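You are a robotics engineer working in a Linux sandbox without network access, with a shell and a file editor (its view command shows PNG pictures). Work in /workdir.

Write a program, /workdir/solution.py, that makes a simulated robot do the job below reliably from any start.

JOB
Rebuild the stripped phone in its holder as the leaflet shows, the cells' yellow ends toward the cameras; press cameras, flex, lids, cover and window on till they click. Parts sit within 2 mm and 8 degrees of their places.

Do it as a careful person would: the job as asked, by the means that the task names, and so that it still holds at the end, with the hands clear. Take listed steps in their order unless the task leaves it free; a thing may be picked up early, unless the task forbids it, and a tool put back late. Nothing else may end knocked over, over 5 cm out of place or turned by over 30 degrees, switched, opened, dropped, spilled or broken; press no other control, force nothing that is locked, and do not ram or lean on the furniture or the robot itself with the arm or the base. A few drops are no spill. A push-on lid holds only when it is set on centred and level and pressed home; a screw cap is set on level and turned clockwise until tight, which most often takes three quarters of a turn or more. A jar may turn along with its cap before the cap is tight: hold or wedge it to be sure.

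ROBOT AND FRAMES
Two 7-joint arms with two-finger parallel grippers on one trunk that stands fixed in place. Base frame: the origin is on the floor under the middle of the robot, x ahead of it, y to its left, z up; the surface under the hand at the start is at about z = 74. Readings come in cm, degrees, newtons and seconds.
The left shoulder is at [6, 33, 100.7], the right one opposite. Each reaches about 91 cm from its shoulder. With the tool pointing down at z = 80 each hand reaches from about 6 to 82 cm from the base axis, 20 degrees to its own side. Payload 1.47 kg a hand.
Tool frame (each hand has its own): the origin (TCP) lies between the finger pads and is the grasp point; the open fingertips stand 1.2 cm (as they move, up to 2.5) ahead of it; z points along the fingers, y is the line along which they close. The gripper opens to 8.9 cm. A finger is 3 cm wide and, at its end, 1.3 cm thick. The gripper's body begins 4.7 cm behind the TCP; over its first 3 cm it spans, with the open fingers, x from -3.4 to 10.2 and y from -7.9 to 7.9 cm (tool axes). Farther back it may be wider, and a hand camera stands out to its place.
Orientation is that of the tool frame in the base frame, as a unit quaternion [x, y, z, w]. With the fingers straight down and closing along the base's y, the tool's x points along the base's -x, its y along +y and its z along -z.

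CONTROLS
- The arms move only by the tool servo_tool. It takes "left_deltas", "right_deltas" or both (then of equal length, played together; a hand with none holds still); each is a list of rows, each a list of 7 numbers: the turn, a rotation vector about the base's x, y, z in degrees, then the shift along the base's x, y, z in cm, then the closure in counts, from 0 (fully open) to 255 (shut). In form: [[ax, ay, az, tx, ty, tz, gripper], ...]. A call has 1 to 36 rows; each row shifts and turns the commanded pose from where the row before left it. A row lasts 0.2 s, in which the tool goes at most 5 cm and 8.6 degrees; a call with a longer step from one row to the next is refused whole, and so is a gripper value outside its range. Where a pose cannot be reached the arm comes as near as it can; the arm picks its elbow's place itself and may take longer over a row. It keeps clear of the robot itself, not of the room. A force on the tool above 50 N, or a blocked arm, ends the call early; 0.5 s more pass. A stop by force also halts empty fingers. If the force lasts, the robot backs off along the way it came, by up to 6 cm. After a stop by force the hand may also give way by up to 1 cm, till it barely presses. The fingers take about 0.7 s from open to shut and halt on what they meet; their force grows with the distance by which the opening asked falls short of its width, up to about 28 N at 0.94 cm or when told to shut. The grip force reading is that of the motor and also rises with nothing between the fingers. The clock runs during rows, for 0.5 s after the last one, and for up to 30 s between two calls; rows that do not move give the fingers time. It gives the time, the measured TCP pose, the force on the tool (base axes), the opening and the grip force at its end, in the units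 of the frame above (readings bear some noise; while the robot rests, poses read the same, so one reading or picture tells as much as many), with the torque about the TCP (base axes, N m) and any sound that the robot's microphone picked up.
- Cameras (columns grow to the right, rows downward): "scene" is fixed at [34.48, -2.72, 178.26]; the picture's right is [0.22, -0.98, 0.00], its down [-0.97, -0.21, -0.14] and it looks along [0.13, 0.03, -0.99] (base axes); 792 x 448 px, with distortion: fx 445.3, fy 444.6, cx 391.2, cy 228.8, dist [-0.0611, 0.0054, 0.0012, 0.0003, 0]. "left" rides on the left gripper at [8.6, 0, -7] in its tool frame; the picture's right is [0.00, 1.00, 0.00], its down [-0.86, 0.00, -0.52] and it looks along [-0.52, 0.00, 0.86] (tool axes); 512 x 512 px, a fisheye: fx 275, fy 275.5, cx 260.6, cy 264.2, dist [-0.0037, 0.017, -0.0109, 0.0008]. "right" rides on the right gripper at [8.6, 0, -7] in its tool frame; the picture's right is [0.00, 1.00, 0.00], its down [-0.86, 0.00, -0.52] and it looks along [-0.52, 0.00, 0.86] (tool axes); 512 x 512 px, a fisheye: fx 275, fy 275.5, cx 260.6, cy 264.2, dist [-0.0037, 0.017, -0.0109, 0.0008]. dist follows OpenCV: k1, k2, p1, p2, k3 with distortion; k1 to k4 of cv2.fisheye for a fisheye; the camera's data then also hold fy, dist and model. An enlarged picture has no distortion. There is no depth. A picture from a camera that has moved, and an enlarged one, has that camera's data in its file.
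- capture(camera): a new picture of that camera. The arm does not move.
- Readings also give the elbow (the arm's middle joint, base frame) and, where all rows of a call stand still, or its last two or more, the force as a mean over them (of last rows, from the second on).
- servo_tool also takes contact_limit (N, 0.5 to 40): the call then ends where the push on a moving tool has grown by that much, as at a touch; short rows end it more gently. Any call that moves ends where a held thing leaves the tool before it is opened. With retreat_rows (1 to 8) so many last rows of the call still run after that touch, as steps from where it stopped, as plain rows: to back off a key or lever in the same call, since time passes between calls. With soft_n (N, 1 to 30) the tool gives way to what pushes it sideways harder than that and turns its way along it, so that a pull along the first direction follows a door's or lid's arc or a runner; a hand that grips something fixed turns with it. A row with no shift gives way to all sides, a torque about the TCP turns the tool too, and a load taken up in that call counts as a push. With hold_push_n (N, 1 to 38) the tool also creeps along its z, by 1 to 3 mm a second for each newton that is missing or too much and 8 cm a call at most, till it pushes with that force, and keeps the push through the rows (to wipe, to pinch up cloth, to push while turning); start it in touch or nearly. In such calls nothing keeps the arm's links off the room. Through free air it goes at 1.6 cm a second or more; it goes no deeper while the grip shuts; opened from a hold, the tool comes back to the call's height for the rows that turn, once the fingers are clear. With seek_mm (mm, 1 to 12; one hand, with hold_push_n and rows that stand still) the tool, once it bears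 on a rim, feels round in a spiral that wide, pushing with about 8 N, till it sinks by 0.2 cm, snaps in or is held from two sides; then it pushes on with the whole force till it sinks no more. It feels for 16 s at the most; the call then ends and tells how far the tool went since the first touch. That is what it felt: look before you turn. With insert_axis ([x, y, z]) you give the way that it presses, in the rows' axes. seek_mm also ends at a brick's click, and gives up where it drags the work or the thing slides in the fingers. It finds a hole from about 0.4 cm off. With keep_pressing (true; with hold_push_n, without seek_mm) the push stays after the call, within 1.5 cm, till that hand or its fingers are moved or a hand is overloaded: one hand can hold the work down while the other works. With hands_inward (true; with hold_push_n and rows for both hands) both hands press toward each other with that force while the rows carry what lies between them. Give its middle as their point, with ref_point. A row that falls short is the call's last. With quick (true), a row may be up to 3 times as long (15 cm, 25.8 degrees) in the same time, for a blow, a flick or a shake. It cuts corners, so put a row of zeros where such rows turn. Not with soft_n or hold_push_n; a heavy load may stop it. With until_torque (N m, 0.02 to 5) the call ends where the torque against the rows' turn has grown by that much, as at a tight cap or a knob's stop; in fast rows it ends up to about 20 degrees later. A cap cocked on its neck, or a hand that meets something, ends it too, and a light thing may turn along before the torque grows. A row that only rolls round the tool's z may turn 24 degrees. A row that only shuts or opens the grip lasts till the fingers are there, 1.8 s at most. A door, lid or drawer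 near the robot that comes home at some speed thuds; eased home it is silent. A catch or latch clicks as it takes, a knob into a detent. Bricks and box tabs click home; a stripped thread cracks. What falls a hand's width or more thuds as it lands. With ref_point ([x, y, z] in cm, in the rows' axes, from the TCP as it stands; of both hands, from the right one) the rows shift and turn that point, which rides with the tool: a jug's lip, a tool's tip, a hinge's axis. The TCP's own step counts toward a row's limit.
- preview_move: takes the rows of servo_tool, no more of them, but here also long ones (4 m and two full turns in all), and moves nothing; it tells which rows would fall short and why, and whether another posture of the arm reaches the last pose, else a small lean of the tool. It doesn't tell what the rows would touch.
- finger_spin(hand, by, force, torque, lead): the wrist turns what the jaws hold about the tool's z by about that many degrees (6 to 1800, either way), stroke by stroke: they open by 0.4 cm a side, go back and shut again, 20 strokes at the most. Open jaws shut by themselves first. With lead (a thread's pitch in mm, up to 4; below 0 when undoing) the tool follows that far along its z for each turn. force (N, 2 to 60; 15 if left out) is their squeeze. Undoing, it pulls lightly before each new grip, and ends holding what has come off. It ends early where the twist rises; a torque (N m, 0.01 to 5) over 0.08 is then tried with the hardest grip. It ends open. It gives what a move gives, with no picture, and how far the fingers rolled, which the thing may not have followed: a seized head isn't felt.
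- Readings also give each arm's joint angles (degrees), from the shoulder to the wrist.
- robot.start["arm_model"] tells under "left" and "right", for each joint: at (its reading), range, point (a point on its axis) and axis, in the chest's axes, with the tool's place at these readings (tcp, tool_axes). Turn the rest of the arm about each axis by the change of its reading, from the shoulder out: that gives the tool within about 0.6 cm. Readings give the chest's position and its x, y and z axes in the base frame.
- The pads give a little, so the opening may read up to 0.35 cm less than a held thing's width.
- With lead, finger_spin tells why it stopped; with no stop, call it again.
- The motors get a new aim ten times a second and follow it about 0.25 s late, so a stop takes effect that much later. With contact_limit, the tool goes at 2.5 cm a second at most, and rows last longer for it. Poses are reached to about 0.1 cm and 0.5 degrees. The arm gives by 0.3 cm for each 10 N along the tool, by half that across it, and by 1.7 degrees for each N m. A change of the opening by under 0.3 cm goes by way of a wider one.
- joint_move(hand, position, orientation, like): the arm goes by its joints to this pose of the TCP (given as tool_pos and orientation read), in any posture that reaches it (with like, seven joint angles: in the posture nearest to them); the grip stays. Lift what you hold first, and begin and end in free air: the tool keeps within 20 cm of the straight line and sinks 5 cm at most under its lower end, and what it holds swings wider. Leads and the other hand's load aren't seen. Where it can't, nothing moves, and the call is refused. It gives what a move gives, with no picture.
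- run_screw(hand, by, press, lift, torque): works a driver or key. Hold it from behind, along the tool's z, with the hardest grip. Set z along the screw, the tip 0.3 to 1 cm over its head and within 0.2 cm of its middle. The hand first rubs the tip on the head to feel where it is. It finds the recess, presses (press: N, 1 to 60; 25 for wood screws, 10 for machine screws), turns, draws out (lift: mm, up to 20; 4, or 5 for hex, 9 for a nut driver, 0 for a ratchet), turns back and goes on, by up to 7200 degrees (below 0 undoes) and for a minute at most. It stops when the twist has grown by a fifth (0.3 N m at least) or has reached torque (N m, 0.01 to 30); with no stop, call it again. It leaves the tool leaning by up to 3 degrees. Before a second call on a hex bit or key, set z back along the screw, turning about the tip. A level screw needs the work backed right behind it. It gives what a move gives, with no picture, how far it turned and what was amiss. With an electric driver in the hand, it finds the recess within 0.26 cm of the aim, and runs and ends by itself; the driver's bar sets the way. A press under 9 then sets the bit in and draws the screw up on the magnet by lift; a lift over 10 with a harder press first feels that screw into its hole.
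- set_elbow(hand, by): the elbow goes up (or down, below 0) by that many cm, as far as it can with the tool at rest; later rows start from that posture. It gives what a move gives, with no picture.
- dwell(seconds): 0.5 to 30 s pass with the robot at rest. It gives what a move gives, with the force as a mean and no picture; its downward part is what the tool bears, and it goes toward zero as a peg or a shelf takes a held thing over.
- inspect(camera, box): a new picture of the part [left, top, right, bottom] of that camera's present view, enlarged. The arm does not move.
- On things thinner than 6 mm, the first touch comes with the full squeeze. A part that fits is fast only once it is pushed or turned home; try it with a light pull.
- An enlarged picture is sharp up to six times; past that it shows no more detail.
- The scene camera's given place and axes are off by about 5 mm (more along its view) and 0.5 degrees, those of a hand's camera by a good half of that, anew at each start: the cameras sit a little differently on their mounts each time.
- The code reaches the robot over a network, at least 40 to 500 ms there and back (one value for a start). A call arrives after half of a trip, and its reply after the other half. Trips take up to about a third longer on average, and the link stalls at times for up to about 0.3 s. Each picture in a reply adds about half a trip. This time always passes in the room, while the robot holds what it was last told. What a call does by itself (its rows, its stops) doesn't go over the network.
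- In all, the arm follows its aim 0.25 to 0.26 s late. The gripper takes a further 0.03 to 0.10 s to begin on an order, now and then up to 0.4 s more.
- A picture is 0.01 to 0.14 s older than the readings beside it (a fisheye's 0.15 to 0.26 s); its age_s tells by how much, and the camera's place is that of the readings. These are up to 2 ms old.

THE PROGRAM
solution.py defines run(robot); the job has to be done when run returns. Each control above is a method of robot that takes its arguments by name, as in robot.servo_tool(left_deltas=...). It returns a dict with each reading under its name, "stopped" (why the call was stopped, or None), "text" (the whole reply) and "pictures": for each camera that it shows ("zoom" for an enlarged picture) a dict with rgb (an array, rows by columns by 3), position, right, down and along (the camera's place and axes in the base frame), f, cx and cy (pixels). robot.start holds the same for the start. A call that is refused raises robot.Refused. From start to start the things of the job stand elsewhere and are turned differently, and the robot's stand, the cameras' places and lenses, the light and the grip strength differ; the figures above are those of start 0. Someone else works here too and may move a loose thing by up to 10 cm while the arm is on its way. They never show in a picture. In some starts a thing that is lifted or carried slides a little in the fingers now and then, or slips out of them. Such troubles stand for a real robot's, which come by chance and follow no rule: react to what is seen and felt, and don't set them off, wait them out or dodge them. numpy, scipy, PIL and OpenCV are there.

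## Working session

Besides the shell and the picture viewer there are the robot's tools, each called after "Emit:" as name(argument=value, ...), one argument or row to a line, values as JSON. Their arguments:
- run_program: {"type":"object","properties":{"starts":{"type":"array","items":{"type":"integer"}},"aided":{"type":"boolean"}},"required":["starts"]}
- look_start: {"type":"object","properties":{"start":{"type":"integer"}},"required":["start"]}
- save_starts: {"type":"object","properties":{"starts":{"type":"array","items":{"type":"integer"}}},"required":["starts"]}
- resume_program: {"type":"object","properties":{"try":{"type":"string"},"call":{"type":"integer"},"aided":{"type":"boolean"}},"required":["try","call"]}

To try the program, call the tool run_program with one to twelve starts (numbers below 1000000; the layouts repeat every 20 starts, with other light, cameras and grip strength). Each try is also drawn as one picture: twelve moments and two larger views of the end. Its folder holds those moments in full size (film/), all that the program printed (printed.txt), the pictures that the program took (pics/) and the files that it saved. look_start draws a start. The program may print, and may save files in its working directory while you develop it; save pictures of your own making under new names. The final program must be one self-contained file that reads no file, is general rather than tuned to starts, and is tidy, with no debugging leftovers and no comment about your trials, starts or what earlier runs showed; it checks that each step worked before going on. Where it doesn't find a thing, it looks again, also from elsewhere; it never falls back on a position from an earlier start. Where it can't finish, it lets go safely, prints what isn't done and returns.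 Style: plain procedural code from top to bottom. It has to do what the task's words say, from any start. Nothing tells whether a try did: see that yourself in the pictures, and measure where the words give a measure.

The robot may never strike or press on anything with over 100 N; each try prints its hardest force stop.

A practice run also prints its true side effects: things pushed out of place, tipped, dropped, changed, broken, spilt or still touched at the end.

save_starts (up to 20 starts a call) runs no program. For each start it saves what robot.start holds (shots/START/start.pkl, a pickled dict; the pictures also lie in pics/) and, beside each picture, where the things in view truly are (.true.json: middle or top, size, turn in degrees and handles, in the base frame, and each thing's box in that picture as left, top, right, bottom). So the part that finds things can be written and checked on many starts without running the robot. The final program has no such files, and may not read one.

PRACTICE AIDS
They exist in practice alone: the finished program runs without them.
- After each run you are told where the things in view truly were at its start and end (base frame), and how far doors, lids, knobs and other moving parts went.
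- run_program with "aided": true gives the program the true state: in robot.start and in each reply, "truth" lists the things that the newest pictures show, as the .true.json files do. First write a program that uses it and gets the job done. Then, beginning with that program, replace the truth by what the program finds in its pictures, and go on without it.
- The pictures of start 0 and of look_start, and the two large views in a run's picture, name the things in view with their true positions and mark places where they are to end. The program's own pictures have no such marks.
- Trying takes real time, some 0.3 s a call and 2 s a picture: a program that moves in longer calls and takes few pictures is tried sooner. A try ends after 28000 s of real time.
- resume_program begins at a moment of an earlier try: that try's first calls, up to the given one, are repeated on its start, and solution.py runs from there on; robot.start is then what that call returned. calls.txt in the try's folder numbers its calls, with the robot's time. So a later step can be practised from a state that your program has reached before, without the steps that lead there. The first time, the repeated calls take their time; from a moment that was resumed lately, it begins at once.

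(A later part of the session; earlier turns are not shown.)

```bash
cd /workdir && cat src/h_handle.py
```

```text
# ---------------------------------------------------------------------------------------------
# Gripping
# ---------------------------------------------------------------------------------------------

SLACK = 0.5             # by which the fingers are wider than a part as they come down over it
SQUEEZE = 0.45          # by which they are asked to be narrower, for about 11 N
LEAST_DEPTH = 0.33      # the pads begin 0.2 above the fingertips


def grips_on(job, name, pose, solids, slack, glancing=False):
    """The ways to take a part at the pose by its highest block: over the fingers' whole width, or
    glancing, with only their edges. Each has a point between the fingertips, level with the middle
    of the block's top, the room for the fingers below that point, and the depth that they need."""
    blocks = sorted((block for block in SHAPES[name] if block[6] > block[5]), key=lambda block: block[6])
    x, y, length, width, _, _, top, _ = blocks[-1]
    solids = solids + solids_of(blocks[:-1], pose)
    grips = []
    for yaw in range(0, 360, 15 if period_of(name) == 1 else 90):
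        span, across = (length, width) if yaw % 180 == 0 else (width, length)
        if across > 6:
            continue
        axes = pose[:3, :3] @ turn(UP * yaw)
        slant = np.arcsin(abs(axes[2, 1]))
        centred = pose_at(apply(pose, (x, y, top)), np.degrees(np.arctan2(-axes[0, 1], axes[1, 1])))
        half = span / 2 * np.hypot(*axes[:2, 0])
        spare = (FINGER_WIDTH / 2 + half - 0.6) if glancing else min(abs(FINGER_WIDTH - span) / 2 + 0.2, 1.0)
        outer = np.linspace(across / 2 + 0.05, (across + slack) / 2 + FINGER_THICKNESS, 7)
        prints = grid(np.linspace(-0.5, 0.5, 17) * (FINGER_WIDTH + 0.25), np.r_[outer, -outer])
        for offset in np.linspace(-1, 1, 17 if glancing else 9) * (1.0 if period_of(name) == 1 else spare):
            point = centred @ pose_at((offset, 0, 0))
            room = point[2, 3] - top_under(apply(point, prints), solids, table_level(job))
            ends = np.clip((offset - FINGER_WIDTH / 2, offset + FINGER_WIDTH / 2), -half, half) + (0.4, -0.4)
            need = LEAST_DEPTH + across / 2 * np.sin(slant) - max(ends * axes[2, 0])
            grips.append(dict(yaw=yaw, offset=offset, point=point, width=across, half=half, room=room, need=need, slant=slant, lean=0))
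    return grips


def leaned(grip, lean):
    return dict(grip, point=leaning(grip["point"], lean), lean=lean)


def hand_at(grip, depth):
    """The hand's pose when its tips reach the depth below the grip's point."""
    corner = np.sin(np.radians(abs(grip["lean"]))) * FINGER_WIDTH / 2
    return shifted(grip["point"] @ pose_at(UP * tip_drop(grip["width"])), UP * (corner - depth))


def above(job, pose):
    return at_height(pose, travel_height(job))


def strain(job, hand, pose):
    """A small cost for a stretched arm, a wrung wrist and a change of hands, and a larger one for
    the left arm near the right and for a grip like one that has failed; infinite if the hand
    cannot come down on the pose."""
    if not (within_reach(job, hand, pose) and within_reach(job, hand, above(job, pose))):
        return np.inf
    out = np.linalg.norm(pose[:2, 3] - SHOULDER[:2] * (1, hand["side"]))
    roll = posture(hand, pose)[6]
    alike = [np.linalg.norm((pose - old)[:3, 3]) for old in job["failed"] if abs(wrap(yaw_of(pose) - yaw_of(old), 180)) < 20]
    again = sum(0.4 / (1 + distance) for distance in alike if distance < 3)
    across = max(-18 - pose[1, 3], 0) * (hand["side"] > 0)
    return 0.004 * max(out - 55, 0) + 0.0003 * abs(roll) + 0.03 * (hand is not job["busy"]) + 0.1 * across + again


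def cheapest(plans):
    return min((plan for plan in plans if plan["cost"] < np.inf), key=lambda plan: plan["cost"], default=None)


def plan_fitting(job, thing, seat):
    """The best hand and grip for taking a part that lies flat straight to its seat, or None."""
    name, solids = thing["name"], obstacles(job, thing)
    takes = [grip for grip in grips_on(job, name, thing["pose"], solids, SLACK) if grip["room"] > LEAST_DEPTH]
    puts = grips_on(job, name, seat_pose(job, seat), solids, 0.3)
    plans = []
    for hand in job["hands"]:
        own = [[(grip, strain(job, hand, hand_at(grip, 0.4))) for grip in grips] for grips in (takes, puts)]
        for take, take_cost in own[0]:
            for put, put_cost in own[1]:
                if abs(take["offset"] - put["offset"]) < 1e-6 and (take["yaw"] - put["yaw"]) % period_of(name) == 0:
                    depth = min(take["room"], float(np.clip(put["room"] - 0.05, 0.45, 0.6)))
                    gap = max(depth - put["room"], 0)
                    camera = np.linalg.norm(apply(put["point"], CAMERA[:3, 3])[:2] - job["holder"][:2, 3])
                    cost = gap + max(0.4 - depth, 0) + 0.08 * abs(take["offset"]) + 0.004 * camera + take_cost + put_cost
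                    plans.append(dict(cost=cost, hand=hand, take=take, put=put, depth=depth, gap=gap))
    return cheapest(plans)


def plan_taking(job, thing):
    """The best hand and grip for only lifting the part, or None. To reach far the hand may lean;
    it then needs more depth where its low corner is beyond the part."""
    name, slack = thing["name"], SLACK + 0.3 * (not thing.get("flat", True))
    far = np.linalg.norm(np.abs(middle_of(thing)[:2]) - SHOULDER[:2]) > 70
    leans = [0, *(way * lean for lean in (4, 8, 12, 17, 22, 28)[:6 if far else 3] for way in (1, -1))]
    plans = []
    for straight in grips_on(job, name, thing["pose"], obstacles(job, thing), slack, glancing=True):
        for hand in job["hands"]:
            for lean in leans:
                grip, angle = leaned(straight, lean), np.radians(abs(lean))
                beyond = np.sign(lean) * grip["offset"] + FINGER_WIDTH / 2 * np.cos(angle) - grip["half"] + 0.4
                need = grip["need"] + max(beyond, 0) * np.tan(angle)
                depth = min(grip["room"], max(min(MODELS[name]["height"] + 0.05, 0.6), need + 0.25))
                lack, effort = max(need + 0.07 - depth, 0), strain(job, hand, hand_at(grip, depth))
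                if effort < np.inf:
                    cost = 3 * lack + grip["slant"] + 0.08 * abs(grip["offset"]) + 0.03 * abs(lean) + effort
                    plans.append(dict(cost=cost, hand=hand, take=grip, depth=max(depth, need), lack=lack))
                    break
    return cheapest(plans)


def holding(hand):
    return width_of(hand) > hand["asked"] + SQUEEZE / 3


def take(job, thing, plan):
    """Grip the thing as planned and lift it. Gives its pose in the hand's frame, or None."""
    hand, grip, name, depth = plan["hand"], plan["take"], thing["name"], plan["depth"]
    radius = MODELS[name]["radius"] + 0.9
    goal = hand_at(grip, depth)
    if (np.abs(above(job, goal) - hand["aim"]).max() > 0.3 or hand is not job["busy"]) and travel(job, hand, above(job, goal)):
        return None
    move(job, hand, above(job, goal), grip["width"] + SLACK + 0.3 * (not thing["flat"]), rest=0)
    move(job, hand, shifted(goal, UP * (depth + 0.5 + 2 * grip["slant"])), step=0.5, contact_limit=5)

    # Centre the fingers on the part as it lies now.
    view = look_at(job, hand, middle_of(thing), radius)
    doubt = (0.3, 0.3, 0.05, 0.2, 0.2, 3) if thing["flat"] else (0.3, 0.3, 0.1, 1, 1, 2)
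    pose, share = track([view], name, thing["pose"], doubt, (0.3, *FINE))
    if share < 0.45:
        return None
    miss = (pose @ inverse(thing["pose"]) @ goal - view["hand"])[:3, 3]
    twist = wrap(yaw_of(pose) - yaw_of(thing["pose"])) * (period_of(name) > 1)
    goal = pose_at(hand["aim"][:3, 3] + miss, axes=turn(UP * twist) @ hand["aim"][:3, :3])
    move(job, hand, at_height(goal, hand["aim"][2, 3]), rest=0)

    # Take the depth from a touch on what the part lies on, where the fingers have room for that.
    spare, push = grip["room"] - depth, {}
    if thing["flat"] and spare < 0.4:
        move(job, hand, shifted(goal, -UP * (spare + 0.3)), step=0.1, contact_limit=2)
        if spare > 0.12:
            move(job, hand, shifted(hand["aim"], UP * spare), rest=0)
        else:
            depth, push = grip["room"], dict(wait=4, hold_push_n=1.5, insert_axis=[0, 0, -1])
    else:
        move(job, hand, goal, step=0.1, contact_limit=2)
    blocked = hand["aim"][2, 3] > goal[2, 3] + depth + 0.2
    if not blocked:
        move(job, hand, width=grip["width"] * np.cos(grip["slant"]) - SQUEEZE, rest=3, **push)
    if blocked or not holding(hand) or width_of(hand) > grip["width"] + 0.25 + grip["slant"]:
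        job["failed"].append(goal)
        return None

    move(job, hand, shifted(hand["aim"], UP * 1.2), step=0.4)
    held = inverse(hand_at(grip, depth - 0.02)) @ thing["pose"]
    if thing["flat"]:
        view = look_at(job, hand, apply(hand["aim"] @ held, UP * 0.3), radius)
        pose, share = track([view], name, view["hand"] @ held, (0.2, 0.2, 0.04, 1, 1, 1.5), (0.25, *FINE))
        held = inverse(view["hand"]) @ pose if share > 0.45 else None
    return held if holding(hand) else None


def let_go(job, hand):
    """Open the fingers a little and lift them clear."""
    move(job, hand, width=max(width_of(hand) + 0.4, hand["asked"]), rest=2)
    move(job, hand, shifted(hand["aim"], UP * 1.0), step=0.5, rest=0)
    rise(job, hand)


def free_places(job, hand, thing, held, suits):
    """Poses of the hand that would lay the held thing on bare table that suits it, away from where
    it lay: the roomiest and nearest first."""
    solids, middle = obstacles(job, thing) + solids_of(SHAPES[thing["name"]], thing["pose"]), job["holder"][:3, 3]
    _, _, length, width = SHAPES[thing["name"]][0][:4]
    spots = at_height(job["holder"], table_level(job) - held[2, 3])[:3, 3] + grid(range(-13, 12, 2), range(-30, 27, 2))
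    beyond = np.maximum(np.linalg.norm(spots[:, :2] - SHOULDER[:2] * (1, -1), axis=1) - 62, 0)
    spots = spots[np.argsort(np.linalg.norm(spots - hand["aim"][:3, 3], axis=1) + 10 * beyond)]
    yaws = sorted(range(0, 360, 20), key=lambda yaw: abs(wrap(yaw - yaw_of(hand["aim"]))))
    for margin in (3.0, 1.8, 0.8):
        area = grid(*(np.arange(-side / 2 - margin, side / 2 + margin + 0.2, 0.4) for side in (length, width)))
        for spot in spots:
            if top_under(spot + grid((-0.7, 0, 0.7), (-0.7, 0, 0.7)) * margin, solids, 0.0):
                continue
            for pose in (pose_at(spot, yaw) for yaw in yaws):
                lying = on_table(job, pose @ held)
                points = apply(lying, area)
                if points[:, 0].min() > middle[0] - 19 and not top_under(points, solids, 0.0) and strain(job, hand, pose) < 0.15 and suits(lying):
                    yield pose


def lower(job, hand, z):
    """Bring the hand down till what it holds touches, at about the height z."""
    move(job, hand, at_height(hand["aim"], z + 2.0), step=1.0, rest=0, contact_limit=4)
    move(job, hand, at_height(hand["aim"], z - 1.0), step=0.15, contact_limit=2)


def lay_down(job, hand, thing, held, suits=lambda pose: True):
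    """Lay the held thing on a free place, and look for it if it is lost on the way."""
    pose = next(free_places(job, hand, thing, held, suits), at_height(hand["aim"], table_level(job) - held[2, 3]))
    forget(job, thing)
    travel(job, hand, above(job, pose))
    if holding(hand):
        lower(job, hand, pose[2, 3])
    kept, lying = holding(hand), on_table(job, hand["aim"] @ held)
    let_go(job, hand)
    if kept:
        job["loose"].insert(0, dict(name=thing["name"], pose=lying, score=0.95))
    else:
        look_for(job, part_of(thing), lying[:3, 3])


def clear_sightings(job, thing):
    """Forget a part that has been taken up, and the poorer readings of it."""
    job["loose"] = [other for other in job["loose"] if other is not thing and (other["score"] > 0.5 or not covers(thing, middle_of(other), 0.5))]


def top_of(name, pose, along=0.0):
    """A level pose on the top of the part, at a share of its length from the middle."""
    x, y, length, _, _, _, top, _ = max(SHAPES[name], key=lambda block: block[6])
    return upright(pose @ pose_at((x + along * length, y, top)))


def bring_tips(job, choices):
    """Bring a hand's shut fingertips over the best of the choices, each a cost and a pose for the
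    tips. Gives that choice with its hand and the hand's pose, as a list; empty if no hand gets there."""
    plans = [dict(choice, hand=hand, pose=shifted(choice["tips"], UP * tip_drop(0))) for choice in choices for hand in job["hands"]]
    plan = cheapest(dict(plan, cost=plan["cost"] + strain(job, plan["hand"], plan["pose"])) for plan in plans)
    if plan is None or travel(job, plan["hand"], above(job, plan["pose"])):
        return []
    move(job, plan["hand"], width=0, rest=0)
    return [plan]


def press(job, spot, solids, force, drag=NONE):
    """Press on the spot with shut fingertips, so that they miss the solids as far as may be. With a
    drag, slide what is there that far."""
    prints, choices = grid(np.linspace(-1.65, 1.65, 12), np.linspace(-1.35, 1.35, 10)), []
    for yaw in (0, 90, 180, 270):
        for offset in grid((0, -0.5, 0.5, -1, 1, -1.5, 1.5), (0, -0.6, 0.6, -1.2, 1.2)):
            tips = spot @ pose_at(NONE, yaw) @ pose_at(offset)
            room = tips[2, 3] - top_under(apply(tips, prints), solids, 0.0)
            cost = max(0.15 - room, 0) * 4 + 0.05 * np.linalg.norm(offset) + 0.5 * (np.abs(offset).max() > 1.1)
            choices.append(dict(cost=cost, tips=tips))
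    for plan in bring_tips(job, choices):
        hand = plan["hand"]
        move(job, hand, shifted(plan["pose"], UP * 1.2), step=0.5, rest=0, contact_limit=force)
        move(job, hand, shifted(plan["pose"], -UP * (0.5 + force / 30)), step=0.1, contact_limit=force)
        if drag.any():
            move(job, hand, shifted(hand["aim"], drag + 0.05 * unit(drag)), step=0.04, wait=3, rest=3, hold_push_n=force)
            move(job, hand, shifted(hand["aim"], UP * 0.5), step=0.05, rest=0)
        rise(job, hand)


def push(job, thing, solids, way):
    """Push the thing by its upper edge with the side of the shut fingertips, as nearly along the
    way as lets them pass over the solids."""
    _, _, length, width, radius, _, top, _ = SHAPES[thing["name"]][0]
    rim = apply(thing["pose"], [point + UP * top for point, _ in outline(length, width, radius, 0.3)])
    swept, choices = grid(np.arange(-1.7, 5.2, 0.3), np.linspace(-1.7, 1.7, 12)), []
    for veer in range(-90, 91, 30):
        lane = pose_at(middle_of(thing) * (1, 1, 0), np.degrees(np.arctan2(way[1], way[0])) + veer)
        ahead, across, heights = apply(inverse(lane), rim).T
        for aside in (0, across.min(), across.max()):
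            first = np.where(np.abs(across - 0.8 * aside) < 1.3, ahead, np.inf).argmin()
            tips = lane @ pose_at((ahead[first] - 2.0, 0.8 * aside, heights[first] - 0.35))
            lift = max(top_under(apply(tips, swept), solids, table_level(job)) + 0.2 - tips[2, 3], 0)
            cost = 4 * lift + abs(veer) / 150 + 0.1 * bool(aside)
            choices += [dict(cost=cost, tips=tips @ pose_at(UP * lift, yaw), way=lane[:3, 0]) for yaw in (0, 90, 180, 270)]
    for plan in bring_tips(job, choices):
        hand = plan["hand"]
        move(job, hand, plan["pose"], step=0.3, contact_limit=3)
        move(job, hand, shifted(hand["aim"], 3.5 * plan["way"]), step=0.2, contact_limit=8)
        move(job, hand, shifted(hand["aim"], -0.5 * plan["way"]), rest=0)
        rise(job, hand)


def slide_clear(job, thing):
    """Slide the thing away from what stands highest round it: under the fingertips, and where that
    has not moved it, before them."""
    solids, middle = obstacles(job, thing), middle_of(thing)
    ring = np.concatenate([footprint(thing, margin) for margin in (0.3, 1.0, 1.7)])
    heights = [top_under(point[None], solids, table_level(job)) - table_level(job) for point in ring]
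    way = unit((heights @ unit(middle - ring) + (0.01, 0, 0)) * (1, 1, 0))
    if sum(np.linalg.norm(middle - old) < 0.8 for old in job["slid"]) % 2:
        push(job, thing, solids, way)
    else:
        press(job, top_of(thing["name"], thing["pose"]), solids, 3, 2.5 * way)
    job["slid"].append(middle)
    job["failed"] = [old for old in job["failed"] if not covers(thing, old[:3, 3], 1.5)]
    thing.update(pose=shifted(thing["pose"], 1.2 * way), score=0.49)
    thing.pop("flat")


def set_aside(job, thing, **options):
    """Take the thing from wherever it lies, and lay it flat where there is room round it. If the
    fingers have no room, or it has slipped them twice, only slide it clear."""
    plan = plan_taking(job, thing)
    if plan is None:
        return
    failures = sum(covers(thing, old[:3, 3], 1.5) for old in job["failed"])
    if plan["lack"] > 0.2 or failures >= 2:
        return slide_clear(job, thing)
    held = take(job, thing, plan)
    if held is None:
        thing.pop("flat")
        let_go(job, plan["hand"])
    else:
        clear_sightings(job, thing)
        lay_down(job, plan["hand"], thing, held, **options)


# ---------------------------------------------------------------------------------------------
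# Righting a part that has fallen over
# ---------------------------------------------------------------------------------------------
# The hand takes the part with a corner of its fingers while it leans far to one side, and sets it
# down leaning to the other. That rolls the part onto its next face.

FAR_LEAN, CAMERA_LEAN = 65, 39      # as far as the hand's body and its camera clear the table


@cache
def hull_of(width):
    """Points on those sides of the hand that come low when it leans."""
    def line(x, half, z):
        return grid((x,), np.linspace(-half, half, 2 + int(2.5 * half))) + UP * z

    fingers = [line(x, width / 2 + 2 + max(z, 0), z) for x in (-1.5, 1.5) for z in np.arange(-2, 4.7, 0.8)]
    camera = [line(x, 2.5, 6) for x in np.arange(-10.2, -3, 0.8)]
    return np.concatenate([*fingers, *camera, line(-3.4, 7, 4.7), *(line(3.4 + z // 12, 7, z) for z in np.arange(4.7, 29, 1.5))])


def hand_clear(job, pose, width, solids):
    """Whether the leaning hand keeps off the robot, the leaflet, the wall and all on the table."""
    points = apply(pose, hull_of(width))
    x, y, _ = (points - job["holder"][:3, 3]).T
    inside = points[:, 0].min() > 20 and x.max() < 21 and y.min() > -40 and y[points[:, 2] < travel_height(job)].max() < 33
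    return inside and not hidden(points - UP * 0.4, points + UP, solids).any()


def plan_rolling(job, name, pose, solids):
    """The best hand and grip for rolling a shape over where it lies at the pose, or None. Rolls
    toward the right come first, so that one carries on from the other."""
    top, plans = MODELS[name]["height"], []
    for yaw in range(0, 360, 180 if "on its" in name else 15 if period_of(name) == 1 else 90):
        length, width = SHAPES[name][0][2:4] if yaw % 180 == 0 else SHAPES[name][0][3:1:-1]
        slender = length > 6 * top or "board" in name
        inside = max(min(length - 0.15, 0.8 if period_of(name) == 1 else 0.5), length - 2.4)
        offset = length / 2 - inside - FINGER_WIDTH / 2 * np.cos(np.radians(FAR_LEAN))
        grip = dict(yaw=yaw, offset=offset, point=pose @ pose_at(UP * top, yaw) @ pose_at((offset, 0, 0)), width=width, room=top, slant=0)
        back = min(np.degrees(np.arcsin((length - inside + 0.3) / FINGER_WIDTH)), CAMERA_LEAN if slender else 90 - FAR_LEAN)
        start, end = hand_at(leaned(grip, FAR_LEAN), top), hand_at(leaned(grip, -back), top)
        if width > 6 or not (hand_clear(job, start, width, solids) and hand_clear(job, end, width, solids)):
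            continue
        for hand in job["hands"]:
            if hand["side"] * pose[1, 3] > -8 and within_reach(job, hand, start):
                cost = sum(strain(job, hand, stage) for stage in (start, upright(start), *stages(start, end)))
                cost += (yaw_of(start) < 0) - slender * length
                plans.append(dict(cost=cost, hand=hand, take=leaned(grip, FAR_LEAN), depth=top, end=end))
    return cheapest(plans)


def roll_over(job, thing):
    """Roll the thing onto its next face; where there is no room for that, move it to where there
    is. What is too long to be held by its ends is pushed over."""
    name, solids = thing["name"], obstacles(job, thing)
    plan = plan_rolling(job, name, thing["pose"], [(pose, half + 0.2) for pose, half in solids]) if thing["flat"] else None
    if plan:
        hand = plan["hand"]
        if take(job, thing, plan) is not None:
            move(job, hand, above(job, hand["aim"]), step=1.0, rest=0)
            if not lean_to(job, hand, above(job, plan["end"])):
                lower(job, hand, plan["end"][2, 3])
        let_go(job, hand)
    elif SHAPES[name][0][3] > 6 and thing["flat"]:
        push(job, thing, solids, thing["pose"][:3, 0])
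    else:
        solids = [(pose, half + (1.2, 1.2, 0.2)) for pose, half in solids]
        return set_aside(job, thing, suits=lambda pose: SHAPES[name][0][3] > 6 or plan_rolling(job, name, pose, solids))
    forget(job, thing)
    look_for(job, part_of(thing), middle_of(thing))
```

```bash
cd /workdir && cat src/i_place.py src/j_run.py
```

```text
# ---------------------------------------------------------------------------------------------
# Fitting a part
# ---------------------------------------------------------------------------------------------

def sight_held(job, hand, name, held):
    """From one view of both, the held part's pose in the phone's frame, how far it has slid in
    the fingers, and how well the view bears that out."""
    model = MODELS[name]
    view = look_at(job, hand, apply(hand["aim"] @ held, UP * 0.2), model["radius"] + 2.2)
    pose, score = track([view], name, view["hand"] @ held, (0.1, 0.1, 0.03, 1, 1, 1))
    phone, share = sight_phone(job, view, solids_of(model["blocks"], pose, 0.06))
    return inverse(phone) @ pose, np.linalg.norm((pose - view["hand"] @ held)[:3, 3]), min(score, share)


def clearance(job, seat, plan):
    """How high over its seat the part can be moved about without touching anything."""
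    thing = dict(name=SEATS[seat][0], pose=seat_pose(job, seat))
    points = np.r_[footprint(thing, 0.2), footprint(thing, 0.0) / 2 + middle_of(thing) / 2]
    return max(top_under(points, obstacles(job), 0.0) - thing["pose"][2, 3], plan["gap"]) + 0.22


def clicked(job, seat):
    return seat in CLICKING and job["clicks"] > 0


def line_up(job, hand, seat, target, held):
    """Bring the held part to a pose in the phone's frame. Gives whether it is still well held."""
    name = SEATS[seat][0]
    for attempt in range(8):
        if clicked(job, seat):
            break
        seen, slid, score = sight_held(job, hand, name, held)
        if slid > 0.15 or score < 0.4 or not holding(hand):
            return False
        miss = job["holder"][:3, :3] @ (target - seen)[:3, 3]
        twist = wrap(yaw_of(target) - yaw_of(seen)) * (period_of(name) > 1)
        worst = np.abs(miss[:2]).max() + np.radians(abs(twist)) * MODELS[name]["radius"] / 2
        if worst < 0.045 + 0.008 * attempt and score > 0.6 - 0.05 * attempt:
            break
        lean = turn(np.r_[0.2 * np.cos(2.4 * attempt), 0.2 * np.sin(2.4 * attempt), 0])
        part = apply(hand["aim"] @ held, NONE)
        axes = lean @ turn(UP * (yaw_of(hand["aim"]) + twist))
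        move(job, hand, pose_at(part + miss * (0.85, 0.85, 0.5) - axes @ held[:3, 3], axes=axes))
    return True


def put_in(job, seat, plan, held):
    """Carry the held part to its seat, line it up and set it down. Gives whether that was done."""
    hand, name = plan["hand"], SEATS[seat][0]
    yaw = plan["put"]["yaw"] + (yaw_of(held) if period_of(name) == 1 else -plan["take"]["yaw"])
    clear = clearance(job, seat, plan)
    target = pose_at(np.add(SEATS[seat][1], UP * clear), yaw)
    goal = job["holder"] @ target @ inverse(held)
    goal = pose_at(goal[:3, 3], yaw_of(goal))
    if travel(job, hand, above(job, goal)) or move(job, hand, goal, step=0.5, contact_limit=4)["stopped"] and not holding(hand):
        return False
    for attempt in range(4):
        if not line_up(job, hand, seat, target, held):
            return False
        start = hand["aim"]
        move(job, hand, shifted(start, -UP * (clear + 0.3)), step=0.08, contact_limit=3)
        if clicked(job, seat):
            break
        seen, _, _ = sight_held(job, hand, name, held)
        sunk = seen[2, 3] - SEATS[seat][1][2] < 0.05
        if sunk or attempt == 3 or np.abs((seen - target)[:2, 3]).max() < 0.085 + 0.01 * attempt:
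            break
        move(job, hand, shifted(start, job["holder"][:3, :3] @ (target - seen)[:3, 3] * (0.5, 0.5, 0)))
    let_go(job, hand)
    return True


def sight_seated(job, hand, seat):
    """The part's pose in the frame of its seat, from a slanting view and a steep one, and how
    well they bear that out."""
    name, place = SEATS[seat][0], seat_pose(job, seat)
    model, others = MODELS[name], phone_solids(job, -0.02)
    rise(job, hand, OPENING)
    views = [look_at(job, hand, place[:3, 3], model["radius"] + 2.2)]
    views += second_view(job, hand, views[0], place[:3, 3], model["radius"] + 2.2)
    for view in views:
        back = job["holder"] @ inverse(sight_phone(job, view, solids_of(model["blocks"], place, 0.25))[0])
        view["pose"] = back @ view["pose"]
    edges = model["edges"][model["edges"][:, 0, 2] > 0.3]
    shifts = [NONE, UP * 0.13, *(turn(UP * yaw) @ (far, 0, 0.15) for yaw in range(0, 360, 45) for far in (0.2, 0.45))]
    pose, share = fit_among(views, edges, model["blocks"], place, (0.3, 0.3, 0.3, 6, 6, 4), others, shifts)
    return inverse(place) @ pose, share


def settle(job, seat):
    """Slide the part into its seat if it rides on a wall, and press it home where the job asks
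    for that or it stands proud. Gives whether it sits; a part that clicks must have been heard to."""
    name, place, presses = SEATS[seat][0], seat_pose(job, seat), 0
    spots = (0, 0.4, -0.4) if MODELS[name]["radius"] > 3.5 else (0,)
    for _ in range(6):
        if not clicked(job, seat):
            off, share = sight_seated(job, job["busy"], seat)
            miss, twist = np.hypot(*off[:2, 3]), abs(wrap(yaw_of(off), period_of(name)))
            if share < 0.5 or miss > 0.8 or twist > 15:
                return False
            level = off[2, 3] < 0.085 and highest_corner(name, off) < 0.15 and tilt_of(off) < 6.5
            if seat not in CLICKING and miss < 0.12 and twist < 5 and level:
                return True
            if miss > 0.12:
                away = job["holder"][:3, :3] @ off[:3, 3] * (1, 1, 0)
                press(job, top_of(name, shifted(place, away)), phone_solids(job), 3, -away)
                continue
        presses += 1
        for spot in spots:
            press(job, top_of(name, place, spot), phone_solids(job), min(12 * presses, 25))
        if clicked(job, seat):
            return True
    return False


# ---------------------------------------------------------------------------------------------
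# The job
# ---------------------------------------------------------------------------------------------

def look_closely(job, thing, seat=None):
    """Measure the thing from over its likely grip, or else from near by. Gives whether it is there."""
    plan = (seat and thing["name"] in FALLEN and plan_fitting(job, thing, seat)) or plan_taking(job, thing)
    choices = [(hand, pose) for hand in job["hands"] for pose in viewpoints(job, hand, middle_of(thing))]
    if plan:
        choices.insert(0, (plan["hand"], above(job, hand_at(plan["take"], 0.4))))
    for hand, pose in choices:
        if not travel(job, hand, pose):
            return measure(job, hand, thing)
    forget(job, thing)
    return False


def merit_of(job, thing):
    """A sighting's score, halved where it may be only a poorer reading of another."""
    shared = any(other["score"] > thing["score"] and covers(other, middle_of(thing), 0.3) for other in believed(job))
    return thing["score"] / (1 + shared)


def confirm(job, seat, least):
    """The best sighting of the seat's part that a close look bears out, or None."""
    while True:
        own = [thing for thing in job["loose"] if part_of(thing) == SEATS[seat][0]]
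        thing = max(own, key=lambda thing: merit_of(job, thing), default=None)
        if thing is None or merit_of(job, thing) <= least:
            return None
        if look_closely(job, thing, seat):
            return thing
        if thing["score"] > 0.45:
            job["missed"] = middle_of(thing)


def stray(job, part):
    """The lost part, measured, if it lies where the holder has changed; else None."""
    job["loose"] = [thing for thing in job["loose"] if part_of(thing) != part or not thing.get("stray")]
    hand, pose, before = job["noted"]
    view = holder_view(job, hand, pose)
    for patch in changed_patches(before, view["raster"])[:2]:
        patch = apply(job["holder"], patch)
        middle, (length, width), yaw = cv2.minAreaRect(patch[:, :2].astype(np.float32))
        level = top_under(np.array([(*middle, 0)]), obstacles(job), table_level(job))
        pose = pose_at((*middle, level), yaw + 90 * (width > length))
        thing = dict(name=part, pose=pose, score=1.0, stray=True, change=dict(view, patch=patch))
        job["loose"].insert(0, thing)
        if look_closely(job, thing):
            return thing
    return None


def views_by_distance(job, point):
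    """The views that cover all the table within reach, the nearest to the point first."""
    def distance(choice):
        return np.linalg.norm((choice[2] - point)[:2]) + 6 * (choice[0] is not job["busy"])

    return sorted(grid_views(job, (28, 16, 2, -12)), key=distance)


def spread_out(job):
    """Lay aside every part that leans or lies on something, the highest first, and look at what
    was under it."""
    for _ in range(12):
        for thing in believed(job):
            doubtful = thing["name"] == "cover" or thing["score"] < 0.5 or crowded(job, thing)
            if doubtful and thing["name"] != "rest" and "flat" not in thing:
                look_closely(job, thing)
        raised = [thing for thing in believed(job) if not thing.get("flat", True)]
        if not raised:
            return
        thing = max(raised, key=lambda thing: middle_of(thing)[2])
        place = middle_of(thing)
        for other in believed(job):
            if other is not thing and np.linalg.norm(middle_of(other) - place) < MODELS[thing["name"]]["radius"] + 4:
                other.pop("flat", None)
        set_aside(job, thing)
        glance(job, *views_by_distance(job, place)[0])


def locate(job, seat):
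    """Find the seat's part: where it was seen, else from one view after another, else under the cover."""
    thing = confirm(job, seat, 0.45)
    for choice in views_by_distance(job, job["missed"]):
        if thing is None:
            glance(job, *choice)
            thing = confirm(job, seat, 0.3)
    thing = thing or confirm(job, seat, 0.15)
    cover = None if thing or "cover" not in wanted(job) else confirm(job, "cover", 0.4)
    if cover:
        place = middle_of(cover)
        set_aside(job, cover)
        glance(job, *views_by_distance(job, place)[0])
        thing = confirm(job, seat, 0.15)
    return thing


def fetch_and_fit(job, thing, seat, plan):
    """Take the part to its seat as planned. Gives whether it sits."""
    hand = plan["hand"]
    held = take(job, thing, plan)
    if held is None:
        let_go(job, hand)
        return False
    clear_sightings(job, thing)
    job["clicks"] = 0
    placed = put_in(job, seat, plan, held)
    if placed and settle(job, seat):
        return True
    if holding(hand):
        lay_down(job, hand, thing, held)
    else:
        look_for(job, thing["name"], (seat_pose(job, seat) if placed else hand["aim"])[:3, 3])
    return False


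def at_seat(job, thing, seat):
    """Whether the thing has fallen nearly into its seat."""
    off = inverse(seat_pose(job, seat)) @ thing["pose"]
    return np.hypot(*off[:2, 3]) < 0.6 and abs(wrap(yaw_of(off), period_of(thing["name"]))) < 12 and tilt_of(off) < 15


def install(job, seat):
    """Find the seat's part, lay it right way up where there is room if need be, and fit it. What
    has fallen on the holder comes first. Gives whether the part sits."""
    part, job["clicks"] = SEATS[seat][0], 0
    note_holder(job)
    for _ in range(16):
        thing = (part in job["lost"] and stray(job, part)) or locate(job, seat)
        if thing is None and part in job["lost"]:
            break
        if thing is None:
            look_for(job, part, job["holder"][:3, 3])
        elif thing["name"] != part:
            roll_over(job, thing)
        elif at_seat(job, thing, seat) and settle(job, seat):
            forget(job, thing)
            return True
        elif not thing["flat"] or (plan := plan_fitting(job, thing, seat)) is None:
            set_aside(job, thing)
        elif fetch_and_fit(job, thing, seat, plan):
            return True
    return False


def prepare(job):
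    """Find the holder, measure both cameras on it, and look over the table."""
    right, left = job["hands"]
    park(job, left)
    job["holder"] = find_holder(job, right)
    seen = calibrate(job, right)
    park(job, right)
    find_holder(job, left)
    holder = mean_pose(seen + calibrate(job, left))
    job.update(holder=pose_at(holder[:3, 3], yaw_of(holder)), missed=holder[:3, 3])
    survey(job)


def withdraw(job):
    """Set down whatever the busy hand still holds, and take the hand away from the work."""
    hand = job["busy"]
    if hand is None or job["holder"] is None:
        return
    if holding(hand):
        move(job, hand, at_height(hand["aim"], table_level(job) + 1.5), step=0.3, contact_limit=3)
        let_go(job, hand)
    park(job, hand)


def run(robot):
    hands = [new_hand(robot.start, name) for name in ("right", "left")]
    job = dict(robot=robot, hands=hands, busy=None, holder=None, filled=[], loose=[], lost=set(), failed=[], slid=[], clicks=0)
    try:
        prepare(job)
        spread_out(job)
        for seat in SEATS:
            if not install(job, seat):
                raise RuntimeError(f"the {seat} could not be fitted")
            job["filled"].append(seat)
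    except (RuntimeError, robot.Refused) as trouble:
        print(f"Stopped: {trouble}. Not done:", ", ".join(seat for seat in SEATS if seat not in job["filled"]))
    withdraw(job)
```

```bash
cd /workdir && export OMP_NUM_THREADS=1 && cat ex10.py | head -30; python3 ex10.py 035_start64 372 390 260; cat exp11.py
```

```text
import sys,re
d,a,b=sys.argv[1],int(sys.argv[2]),int(sys.argv[3])
for l in open('runs/'+d+'/trace.txt'):
    l=l.strip(); m=re.match(r'#(\d+)',l)
    if not m or not a<=int(m[1])<=b: continue
    if ' glance ' in l or 'calibrate' in l or ' survey ' in l or 'sight_held' in l or ' roll_over ' in l: continue
    l=re.sub(r'\s+',' ',l).replace('[ ','[').replace(' ]',']').replace('measure True ','M ').replace('measure False','M NO')
    if ' take ' in l: l=re.sub(r' put \S+','',l); l=re.sub(r'=> \[.*?\] y\S+ t\S+','=> ok',l)
    if ' TRUE ' in l and 'RECOVERED' not in l:
        head,*T=l.split(' TRUE '); m=re.search(r'\[(\S+) (\S+)',head); x,y=float(m[1]),float(m[2].rstrip(']'))
        T.sort(key=lambda t:(float(t[1:].split(',')[0])-x)**2+(float(t.split(',')[1])-y)**2); l=head+' T'+T[0].replace(',','').replace('top ','')
    if ', 2up' in l: l=l[:l.index('|')+1]+l[l.index(', 2up')+1:]
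    print(l[:int(sys.argv[4]) if len(sys.argv)>4 else 200])
#372 press [-0.14 -5.54] 3 drag [-0.05 -2.5 0.] clicks 0
#372 slide_clear cover 0.49 [38.3 -11.5]
#374 changed_patches [(12883, [-0.3, -3.6], [13.8, 2.8])]
#379 M cover [38.41 -10.02 75.33] y-1.4 t28.6 raised | 2up 0.74 z1.3 t29, 2down 0.44 z2.2 t25 T[38.4 -10.2 75.9] 77.70 y-1 t29
#383 servo_tool stopped in row 10: the force on the tool passed its limit at 50 N (the readings are from after the stop); the commanded pose is now the measured one
#385 push cover 1.74 [38.4 -10.2] [-0.02 -1. 0.] [38.37, -6.9, 81.58]
#385 slide_clear cover 0.49 [38.4 -11.4]
#387 changed_patches [(6394, [0.4, -4.2], [12.8, 1.4])]

# lay the flex on its side, and let the cover go beside the phone, to practise recovering them
def run(robot):
    hands = [new_hand(robot.start, name) for name in ("right", "left")]
    job = dict(robot=robot, hands=hands, busy=None, holder=None, filled=[], loose=[], lost=set(), failed=[], slid=[], clicks=0)
    prepare(job); spread_out(job)
    rng = np.random.default_rng(int(job['holder'][0, 3] * 1000))
    def recover(seat):
        part = SEATS[seat][0]
        for _ in range(16):
            thing = (part in job["lost"] and stray(job, part)) or locate(job, seat)
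            if thing is None: break
            elif thing["name"] != part: roll_over(job, thing)
            elif not thing["flat"] or plan_fitting(job, thing, seat) is None: set_aside(job, thing)
            else: say('#%d RECOVERED' % len(_T.log), seat, _, TR(part)); return True
        say('#%d NOT RECOVERED' % len(_T.log), seat, TR(part))
    note_holder(job)
    for seat in ('flex', 'cover', 'flex', 'cover'):
        thing = locate(job, seat)
        plan = thing and plan_fitting(job, thing, seat)
        held = plan and take(job, thing, plan)
        if held is None:
            say('no take'); let_go(job, job['busy']); continue
        hand = plan['hand']; clear_sightings(job, thing)
        for _ in range(50):
            side = rng.choice((-1, 1))
            y = rng.uniform(3.4, 6.5) if seat == 'cover' else rng.uniform(2.8, 4.8)
            goal = job['holder'] @ pose_at((rng.uniform(-3, 3), side * y, 0), rng.uniform(-12, 12) + rng.choice((0, 180))) @ inverse(held)
            goal = above(job, upright(goal))
            if within_reach(job, hand, goal): break
        travel(job, hand, goal)
        move(job, hand, width=width_of(hand) + 0.5, rest=4)
        say('#%d DROP' % len(_T.log), seat, (goal @ held - job['holder'])[:2, 3])
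        look_for(job, seat, hand['aim'][:3, 3])
        if not recover(seat): break
        job['lost'].discard(seat)
    withdraw(job)
```

```bash
cd /workdir; cat tape.py traces.py | head -150; df -h . | tail -1
```

```text
# ======== development only: logging, tracing, replay ========
import pickle as _pk, time as _tm, os as _os, glob as _gl, json as _js, sys as _sy
np.set_printoptions(precision=2, suppress=True, linewidth=220)
_OUT = []
def say(*a):
    _OUT.append(' '.join(str(x) for x in a))
def P(p):
    return None if p is None else '%s y%.1f t%.1f' % (p[:3, 3].round(2), yaw_of(p), tilt_of(p))
class EndOfTape(Exception): pass
class Tape:
    def __init__(s, robot, old=None, upto=None):
        s.robot, s.log, s.old = robot, [], None
        if old:
            D = _pk.loads(b''.join(open(f, 'rb').read() for f in sorted(_gl.glob(old + '/tape*.*')))); s.old = D['log'][:upto]; s.start = D['start']
        else:
            s.start = robot.start
        s.Refused = robot.Refused if robot else ValueError
    def __getattr__(s, name):
        def call(**kw):
            n = len(s.log)
            if s.old is not None and n < len(s.old):
                e = s.old[n]
                if e['name'] != name: raise EndOfTape('diverged at %d: %s for %s' % (n, name, e['name']))
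                s.log.append(e); r = dict(e['r'])
                if 'refused' in r: raise s.Refused(r['refused'])
                r['pictures'] = {k: dict(p, rgb=cv2.imdecode(p['rgb'], 1)) for k, p in r['pictures'].items()}
            else:
                if s.robot is None: raise EndOfTape('end')
                try: r = getattr(s.robot, name)(**kw)
                except s.Refused as x:
                    s.log.append(dict(name=name, kw=kw, r=dict(refused=str(x)))); say('   #%d REFUSED' % (n + 1), name, str(x)[:100], kw.get('hand'), np.round(kw.get('position', 0), 1), np.round(kw.get('like', 0))); raise
                keep = dict(r, pictures={k: dict(p, rgb=cv2.imencode('.jpg' if _JPG else '.png', p['rgb'], [cv2.IMWRITE_JPEG_QUALITY, 98])[1]) for k, p in r.get('pictures', {}).items()})
                s.log.append(dict(name=name, kw=kw, r=keep))
            extra = [l for l in r['text'].split('\n') if not l.startswith(('t:', 'left_', 'right_', 'chest')) and 'joints allow a turn' not in l and ' so far: ' not in l and not l.startswith('head pan')]
            extra = [l.replace('the force on the tool changed by as much as was asked; the commanded pose now lies on the row\'s line, as far along as the tool got', 'TOUCH').replace(' (right hand)', '').replace(' (left hand)', '') for l in extra]
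            if extra and name != 'inspect' and extra[-1].split(': ')[-1] != 'TOUCH' or 'heard' in r['text']: say('   #%d' % (n + 1), name, ' | '.join(extra)[:260])
            if 't' in r: s.last = r
            return r
        return call
_JPG = False
def trace(name, show):
    f = globals()[name]
    def g(*a, **k):
        r = f(*a, **k)
        try: say('#%d %s' % (len(_T.log), name), show(r, *a))
        except Exception as x: say(name, 'trace error', repr(x))
        return r
    globals()[name] = g
def main(robot, old=None, upto=None):
    global _T
    _T = Tape(robot, old, upto); t0 = _tm.process_time()
    try: _run(_T)
    except EndOfTape as x:
        import traceback; say('END', x, [f.name for f in traceback.extract_tb(x.__traceback__)][2:])
    except Exception:
        import traceback; say(traceback.format_exc()); print(traceback.format_exc()[-600:])
    say('cpu %.0f calls %d t %.0f' % (_tm.process_time() - t0, len(_T.log), _T.last['t']))
    if robot is not None:
        st = dict(_T.start, pictures={k: dict(p, rgb=p['rgb'] if k != 'scene' else None) for k, p in _T.start['pictures'].items()})
        blob = _pk.dumps(dict(log=_T.log, start=st)); [open('tape%02d.bin' % (i // 30000000), 'wb').write(blob[i:i + 30000000]) for i in range(0, len(blob), 30000000)]; open('trace.txt', 'w').write('\n'.join(_OUT) + '\n'); print(_OUT[-1])
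_run = run
RESUME = None
def run(robot):
    main(robot, *(RESUME or ()))
def TH(t): return '%s %.2f %s' % (t['name'], t['score'], middle_of(t)[:2].round(1))
def PL(r): return r and '%s take %d put %s off %.2f w %.1f room %.2f/%.2f depth %.2f gap %.2f lean %d slant %.0f' % (r['hand']['name'], r['take']['yaw'], r.get('put', {}).get('yaw'), r['take']['offset'], r['take']['width'], r['take']['room'], r.get('put', {}).get('room', 0), r['depth'], r.get('gap', 0), r['take']['lean'], np.degrees(r['take']['slant']))
LONG = {'cell':'battery cell','motor':'vibration motor','flex':'flex bridge','copper lid':'copper shield lid','cover':'teal back cover','window':'camera window'}
def TR(part):
    T = [t for t in _T.last.get('truth', []) if part in t['name'] or LONG.get(part) == t['name']]
    return ' '.join('TRUE %s top %.2f y%d t%d' % (t['centre'], t['foot_top_z'][1] if 'foot_top_z' in t else 0, t.get('yaw', 0) + 90, t.get('tilt', 0)) for t in T)
_FITS = []
def _keep(name):
    f = globals()[name]
    def g(job, view, name_, *a):
        r = f(job, view, name_, *a); w = name_[len(PART_OF[name_]):].split()
        _FITS.append('%s%s %.2f z%.1f t%.0f' % ('' if name == 'lying_flat' else '2', w[-1] if w else 'up', r[1], r[0][2, 3] - 74, tilt_of(r[0]))); return r
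    globals()[name] = g
_keep('lying_flat'); _keep('lying_anyhow')
def _fits():
    s = ', '.join(_FITS); _FITS.clear(); return s
trace('calibrate', lambda r, job, hand: '%s %s %s | %s' % (hand['name'], (hand['mount'] - CAMERA)[:3, 3], turn_of(hand['mount'] @ inverse(CAMERA)), [P(p) for p in r]))
trace('survey', lambda r, job: 'holder %s ' % P(job['holder']) + '; '.join(TH(t) for t in believed(job)))
trace('glance', lambda r, job, hand, pose, point: P(pose))
trace('changed_patches', lambda r, a, b: [(len(p), p.mean(0)[:2].round(1).tolist(), np.ptp(p, axis=0)[:2].round(1).tolist()) for p in r])
trace('measure', lambda r, job, hand, thing: '%s %s %s %s | %s %s' % (r, thing['name'], P(thing['pose']), 'flat' if thing.get('flat') else 'raised', _fits(), TR(part_of(thing))))
trace('take', lambda r, job, thing, plan: '%s %s => %s w %.2f' % (thing['name'], PL(plan), P(r), _T.last[plan['hand']['name'] + '_width']) + ('' if r is None else ' depth %.2f' % (r[2, 3] + MODELS[thing['name']]['height'] + tip_drop(plan['take']['width']))))
trace('lay_down', lambda r, job, hand, thing, held, *a: '%s %s' % (thing['name'], P(hand['aim'])))
trace('look_for', lambda r, job, part, point: '%s %s: %s %s' % (part, point, '; '.join(TH(t) + ' z%.1f' % (t['pose'][2, 3] - 74) for t in [t for t in job['loose'] if part_of(t) == part][:3]), TR(part)))
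trace('roll_over', lambda r, job, thing: TH(thing))
trace('sight_held', lambda r, job, hand, name, held: '%s slid %.2f %.2f' % (P(shifted(r[0], -min((np.array(v[1]) for v in SEATS.values() if v[0] == name), key=lambda p: np.linalg.norm(p - r[0][:3, 3])))), r[1], r[2]))
trace('sight_seated', lambda r, job, hand, seat: '%s %s %.2f' % (seat, P(r[0]), r[1]))
trace('press', lambda r, job, spot, solids, force, drag=None: '%s %d drag %s clicks %d' % ((spot - job['holder'])[:2, 3], force, drag, job['clicks']))
trace('push', lambda r, job, thing, solids, way: '%s %s %s' % (TH(thing), way, _T.last.get('right_tool_pos')))
trace('settle', lambda r, job, seat: 'SETTLED %s %s' % (seat, r))
trace('slide_clear', lambda r, job, thing: TH(thing))
/dev/vda        252G  7.1G   75G   9% /
```

```bash
cd /workdir && export OMP_NUM_THREADS=1 && cat calls.py; python3 calls.py runs/035_start64 378 386; ls runs/035_start64 | head -30
```

```text
import pickle,sys,numpy as np
np.set_printoptions(precision=2,suppress=True,linewidth=200)
L=__import__('loadtape').load(sys.argv[1])['log']
for n in range(int(sys.argv[2]),int(sys.argv[3])+1):
    e=L[n-1]; r=e['r']; kw=e['kw']
    if 'refused' in r: print(n,e['name'],'refused'); continue
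    if e['name']=='servo_tool':
        h='left' if 'left_deltas' in kw else 'right'; d=np.array(kw[h+'_deltas'])
        print(n,h[0],'servo',len(d),d[:,3:6].sum(0),'ask %.2f'%(8.89*(1-d[-1,6]/255)),'t %.1f'%r['t'],np.array(r[h+'_tool_pos']),'w',r[h+'_width'],'F',r[h+'_wrist_force'],r[h+'_finger_force'],'STOP' if r['stopped'] else '',r.get('heard') or '')
    elif e['name']=='joint_move':
        h=kw['hand']; print(n,h[0],'joint',np.array(kw['position']),'t %.1f'%r['t'],np.array(r[h+'_tool_pos']),'w',r[h+'_width'],str(r['stopped'])[:30] if r['stopped'] else '',r.get('heard') or '')
    else: print(n,e['name'])
378 r joint [38.2  -8.5  81.64] t 1021.4 [38.28 -8.5  81.59] w 8.89  
379 inspect
380 r joint [38.48 -5.88 81.64] t 1045.2 [38.4  -5.89 81.63] w 8.89  
381 r servo 1 [0. 0. 0.] ask 0.00 t 1046.7 [38.39 -5.9  81.64] w 0.01 F [-0.6, -0.2, 0.2] 21.8  
382 r servo 8 [ 0.    0.   -1.98] ask 0.00 t 1048.9 [38.31 -5.98 79.68] w 0.01 F [0.2, -0.2, 1.0] 21.3  
383 r servo 19 [-0.07 -3.5   0.  ] ask 0.00 t 1051.4 [38.32 -7.48 79.8 ] w 0.05 F [-1.8, -1.0, 3.8] 2.3 STOP 
384 r servo 1 [0.01 0.5  0.  ] ask 0.00 t 1052.3 [38.34 -7.03 79.92] w 0.0 F [-0.3, -0.7, 5.9] 0.0  
385 r servo 1 [0.   0.   1.84] ask 0.00 t 1053.2 [38.37 -6.9  81.58] w 0.0 F [0.4, -0.2, 0.8] 0.1  
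386 r joint [29.88 -5.   94.04] t 1054.5 [29.77 -5.05 94.14] w 0.0  
calls.txt
film
film.png
pics
printed.txt
solution.py
tape00.bin
tape01.bin
trace.txt
```

```bash
cd /workdir && cat > lint.py <<'E'
import ast,sys,re
src=''.join(open(f).read() for f in sorted(__import__('glob').glob('src/*.py')))
T=ast.parse(src)
top={n.name for n in T.body if isinstance(n,ast.FunctionDef)}|{t.id for n in T.body if isinstance(n,ast.Assign) for tt in n.targets for t in ast.walk(tt) if isinstance(t,ast.Name) and isinstance(t.ctx,ast.Store)}
loads={n.id for n in ast.walk(T) if isinstance(n,ast.Name) and isinstance(n.ctx,ast.Load)}
print('unused top',top-loads)
for f in T.body:
    if isinstance(f,ast.FunctionDef):
        st={n.id for n in ast.walk(f) if isinstance(n,ast.Name) and isinstance(n.ctx,ast.Store)}|{n.arg for n in ast.walk(f) if isinstance(n,ast.arg)}
        ld={n.id for n in ast.walk(f) if isinstance(n,ast.Name) and isinstance(n.ctx,ast.Load)}
        if st&top: print(f.name,'shadows',st&top)
        if st-ld-{'_'}: print(f.name,'unused',st-ld-{'_'})
L=src.split('\n')
print('lines',len(L),'over 120:',sum(len(l)>120 for l in L),'over 130:',sum(len(l)>130 for l in L))
for i,l in enumerate(L):
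    if len(l)>int(sys.argv[1]) if len(sys.argv)>1 else 0: print(i+1,len(l),l.strip()[:60])
E
python3 lint.py 125
```

```text
unused top set()
outline shadows {'run'}
spots_of shadows {'grid'}
finger_solids shadows {'rise'}
plan_fitting shadows {'take'}
take shadows {'push'}
sight_seated shadows {'others'}
lines 2055 over 120: 42 over 130: 10
360 128 for out in turn(np.arange(0, 360, 20)[:, None] * UP)[:, 0] f
728 140 return np.array([-side * np.degrees(heading), second, 0, fou
781 126 count = int(np.clip(np.ceil(max(np.linalg.norm(change[:3]) /
837 127 stopped = move(job, hand, at_height(hand["aim"], max(travel_
920 129 lines = [((1.4, 4.417, 1.9), (1.4, 4.417, -0.8), (1, -1, 0),
921 129 ((-1.5, 4.85, -1.036), (-1.5, 5.15, -1.036), (-1, 0, -1), 6)
963 130 fits = [fit([view], model["edges"], model["blocks"], pose @ 
1000 138 off, fingers_share = fit([own], fingers, [], np.eye(4), (0.5
1086 129 things += [dict(name=part, pose=on_table(job, pose_at(plan["
1261 141 fits += [recognise(job, views, name, along_sight(views, name
1309 132 recognise(job, views, other["name"], other["pose"], (1, 1, 0
1325 131 names = [name for name, (pose, score) in fits.items() if sco
1409 135 grips.append(dict(yaw=yaw, offset=offset, point=point, width
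1495 127 if (np.abs(above(job, goal) - hand["aim"]).max() > 0.3 or ha
1561 146 if points[:, 0].min() > middle[0] - 19 and not top_under(poi
1588 145 job["loose"] = [other for other in job["loose"] if other is 
1600 132 plans = [dict(choice, hand=hand, pose=shifted(choice["tips"]
1703 129 return np.concatenate([*fingers, *camera, line(-3.4, 7, 4.7)
1723 138 grip = dict(yaw=yaw, offset=offset, point=pose @ pose_at(UP 
1811 128 if travel(job, hand, above(job, goal)) or move(job, hand, go
2044 127 job = dict(robot=robot, hands=hands, busy=None, holder=None,
```

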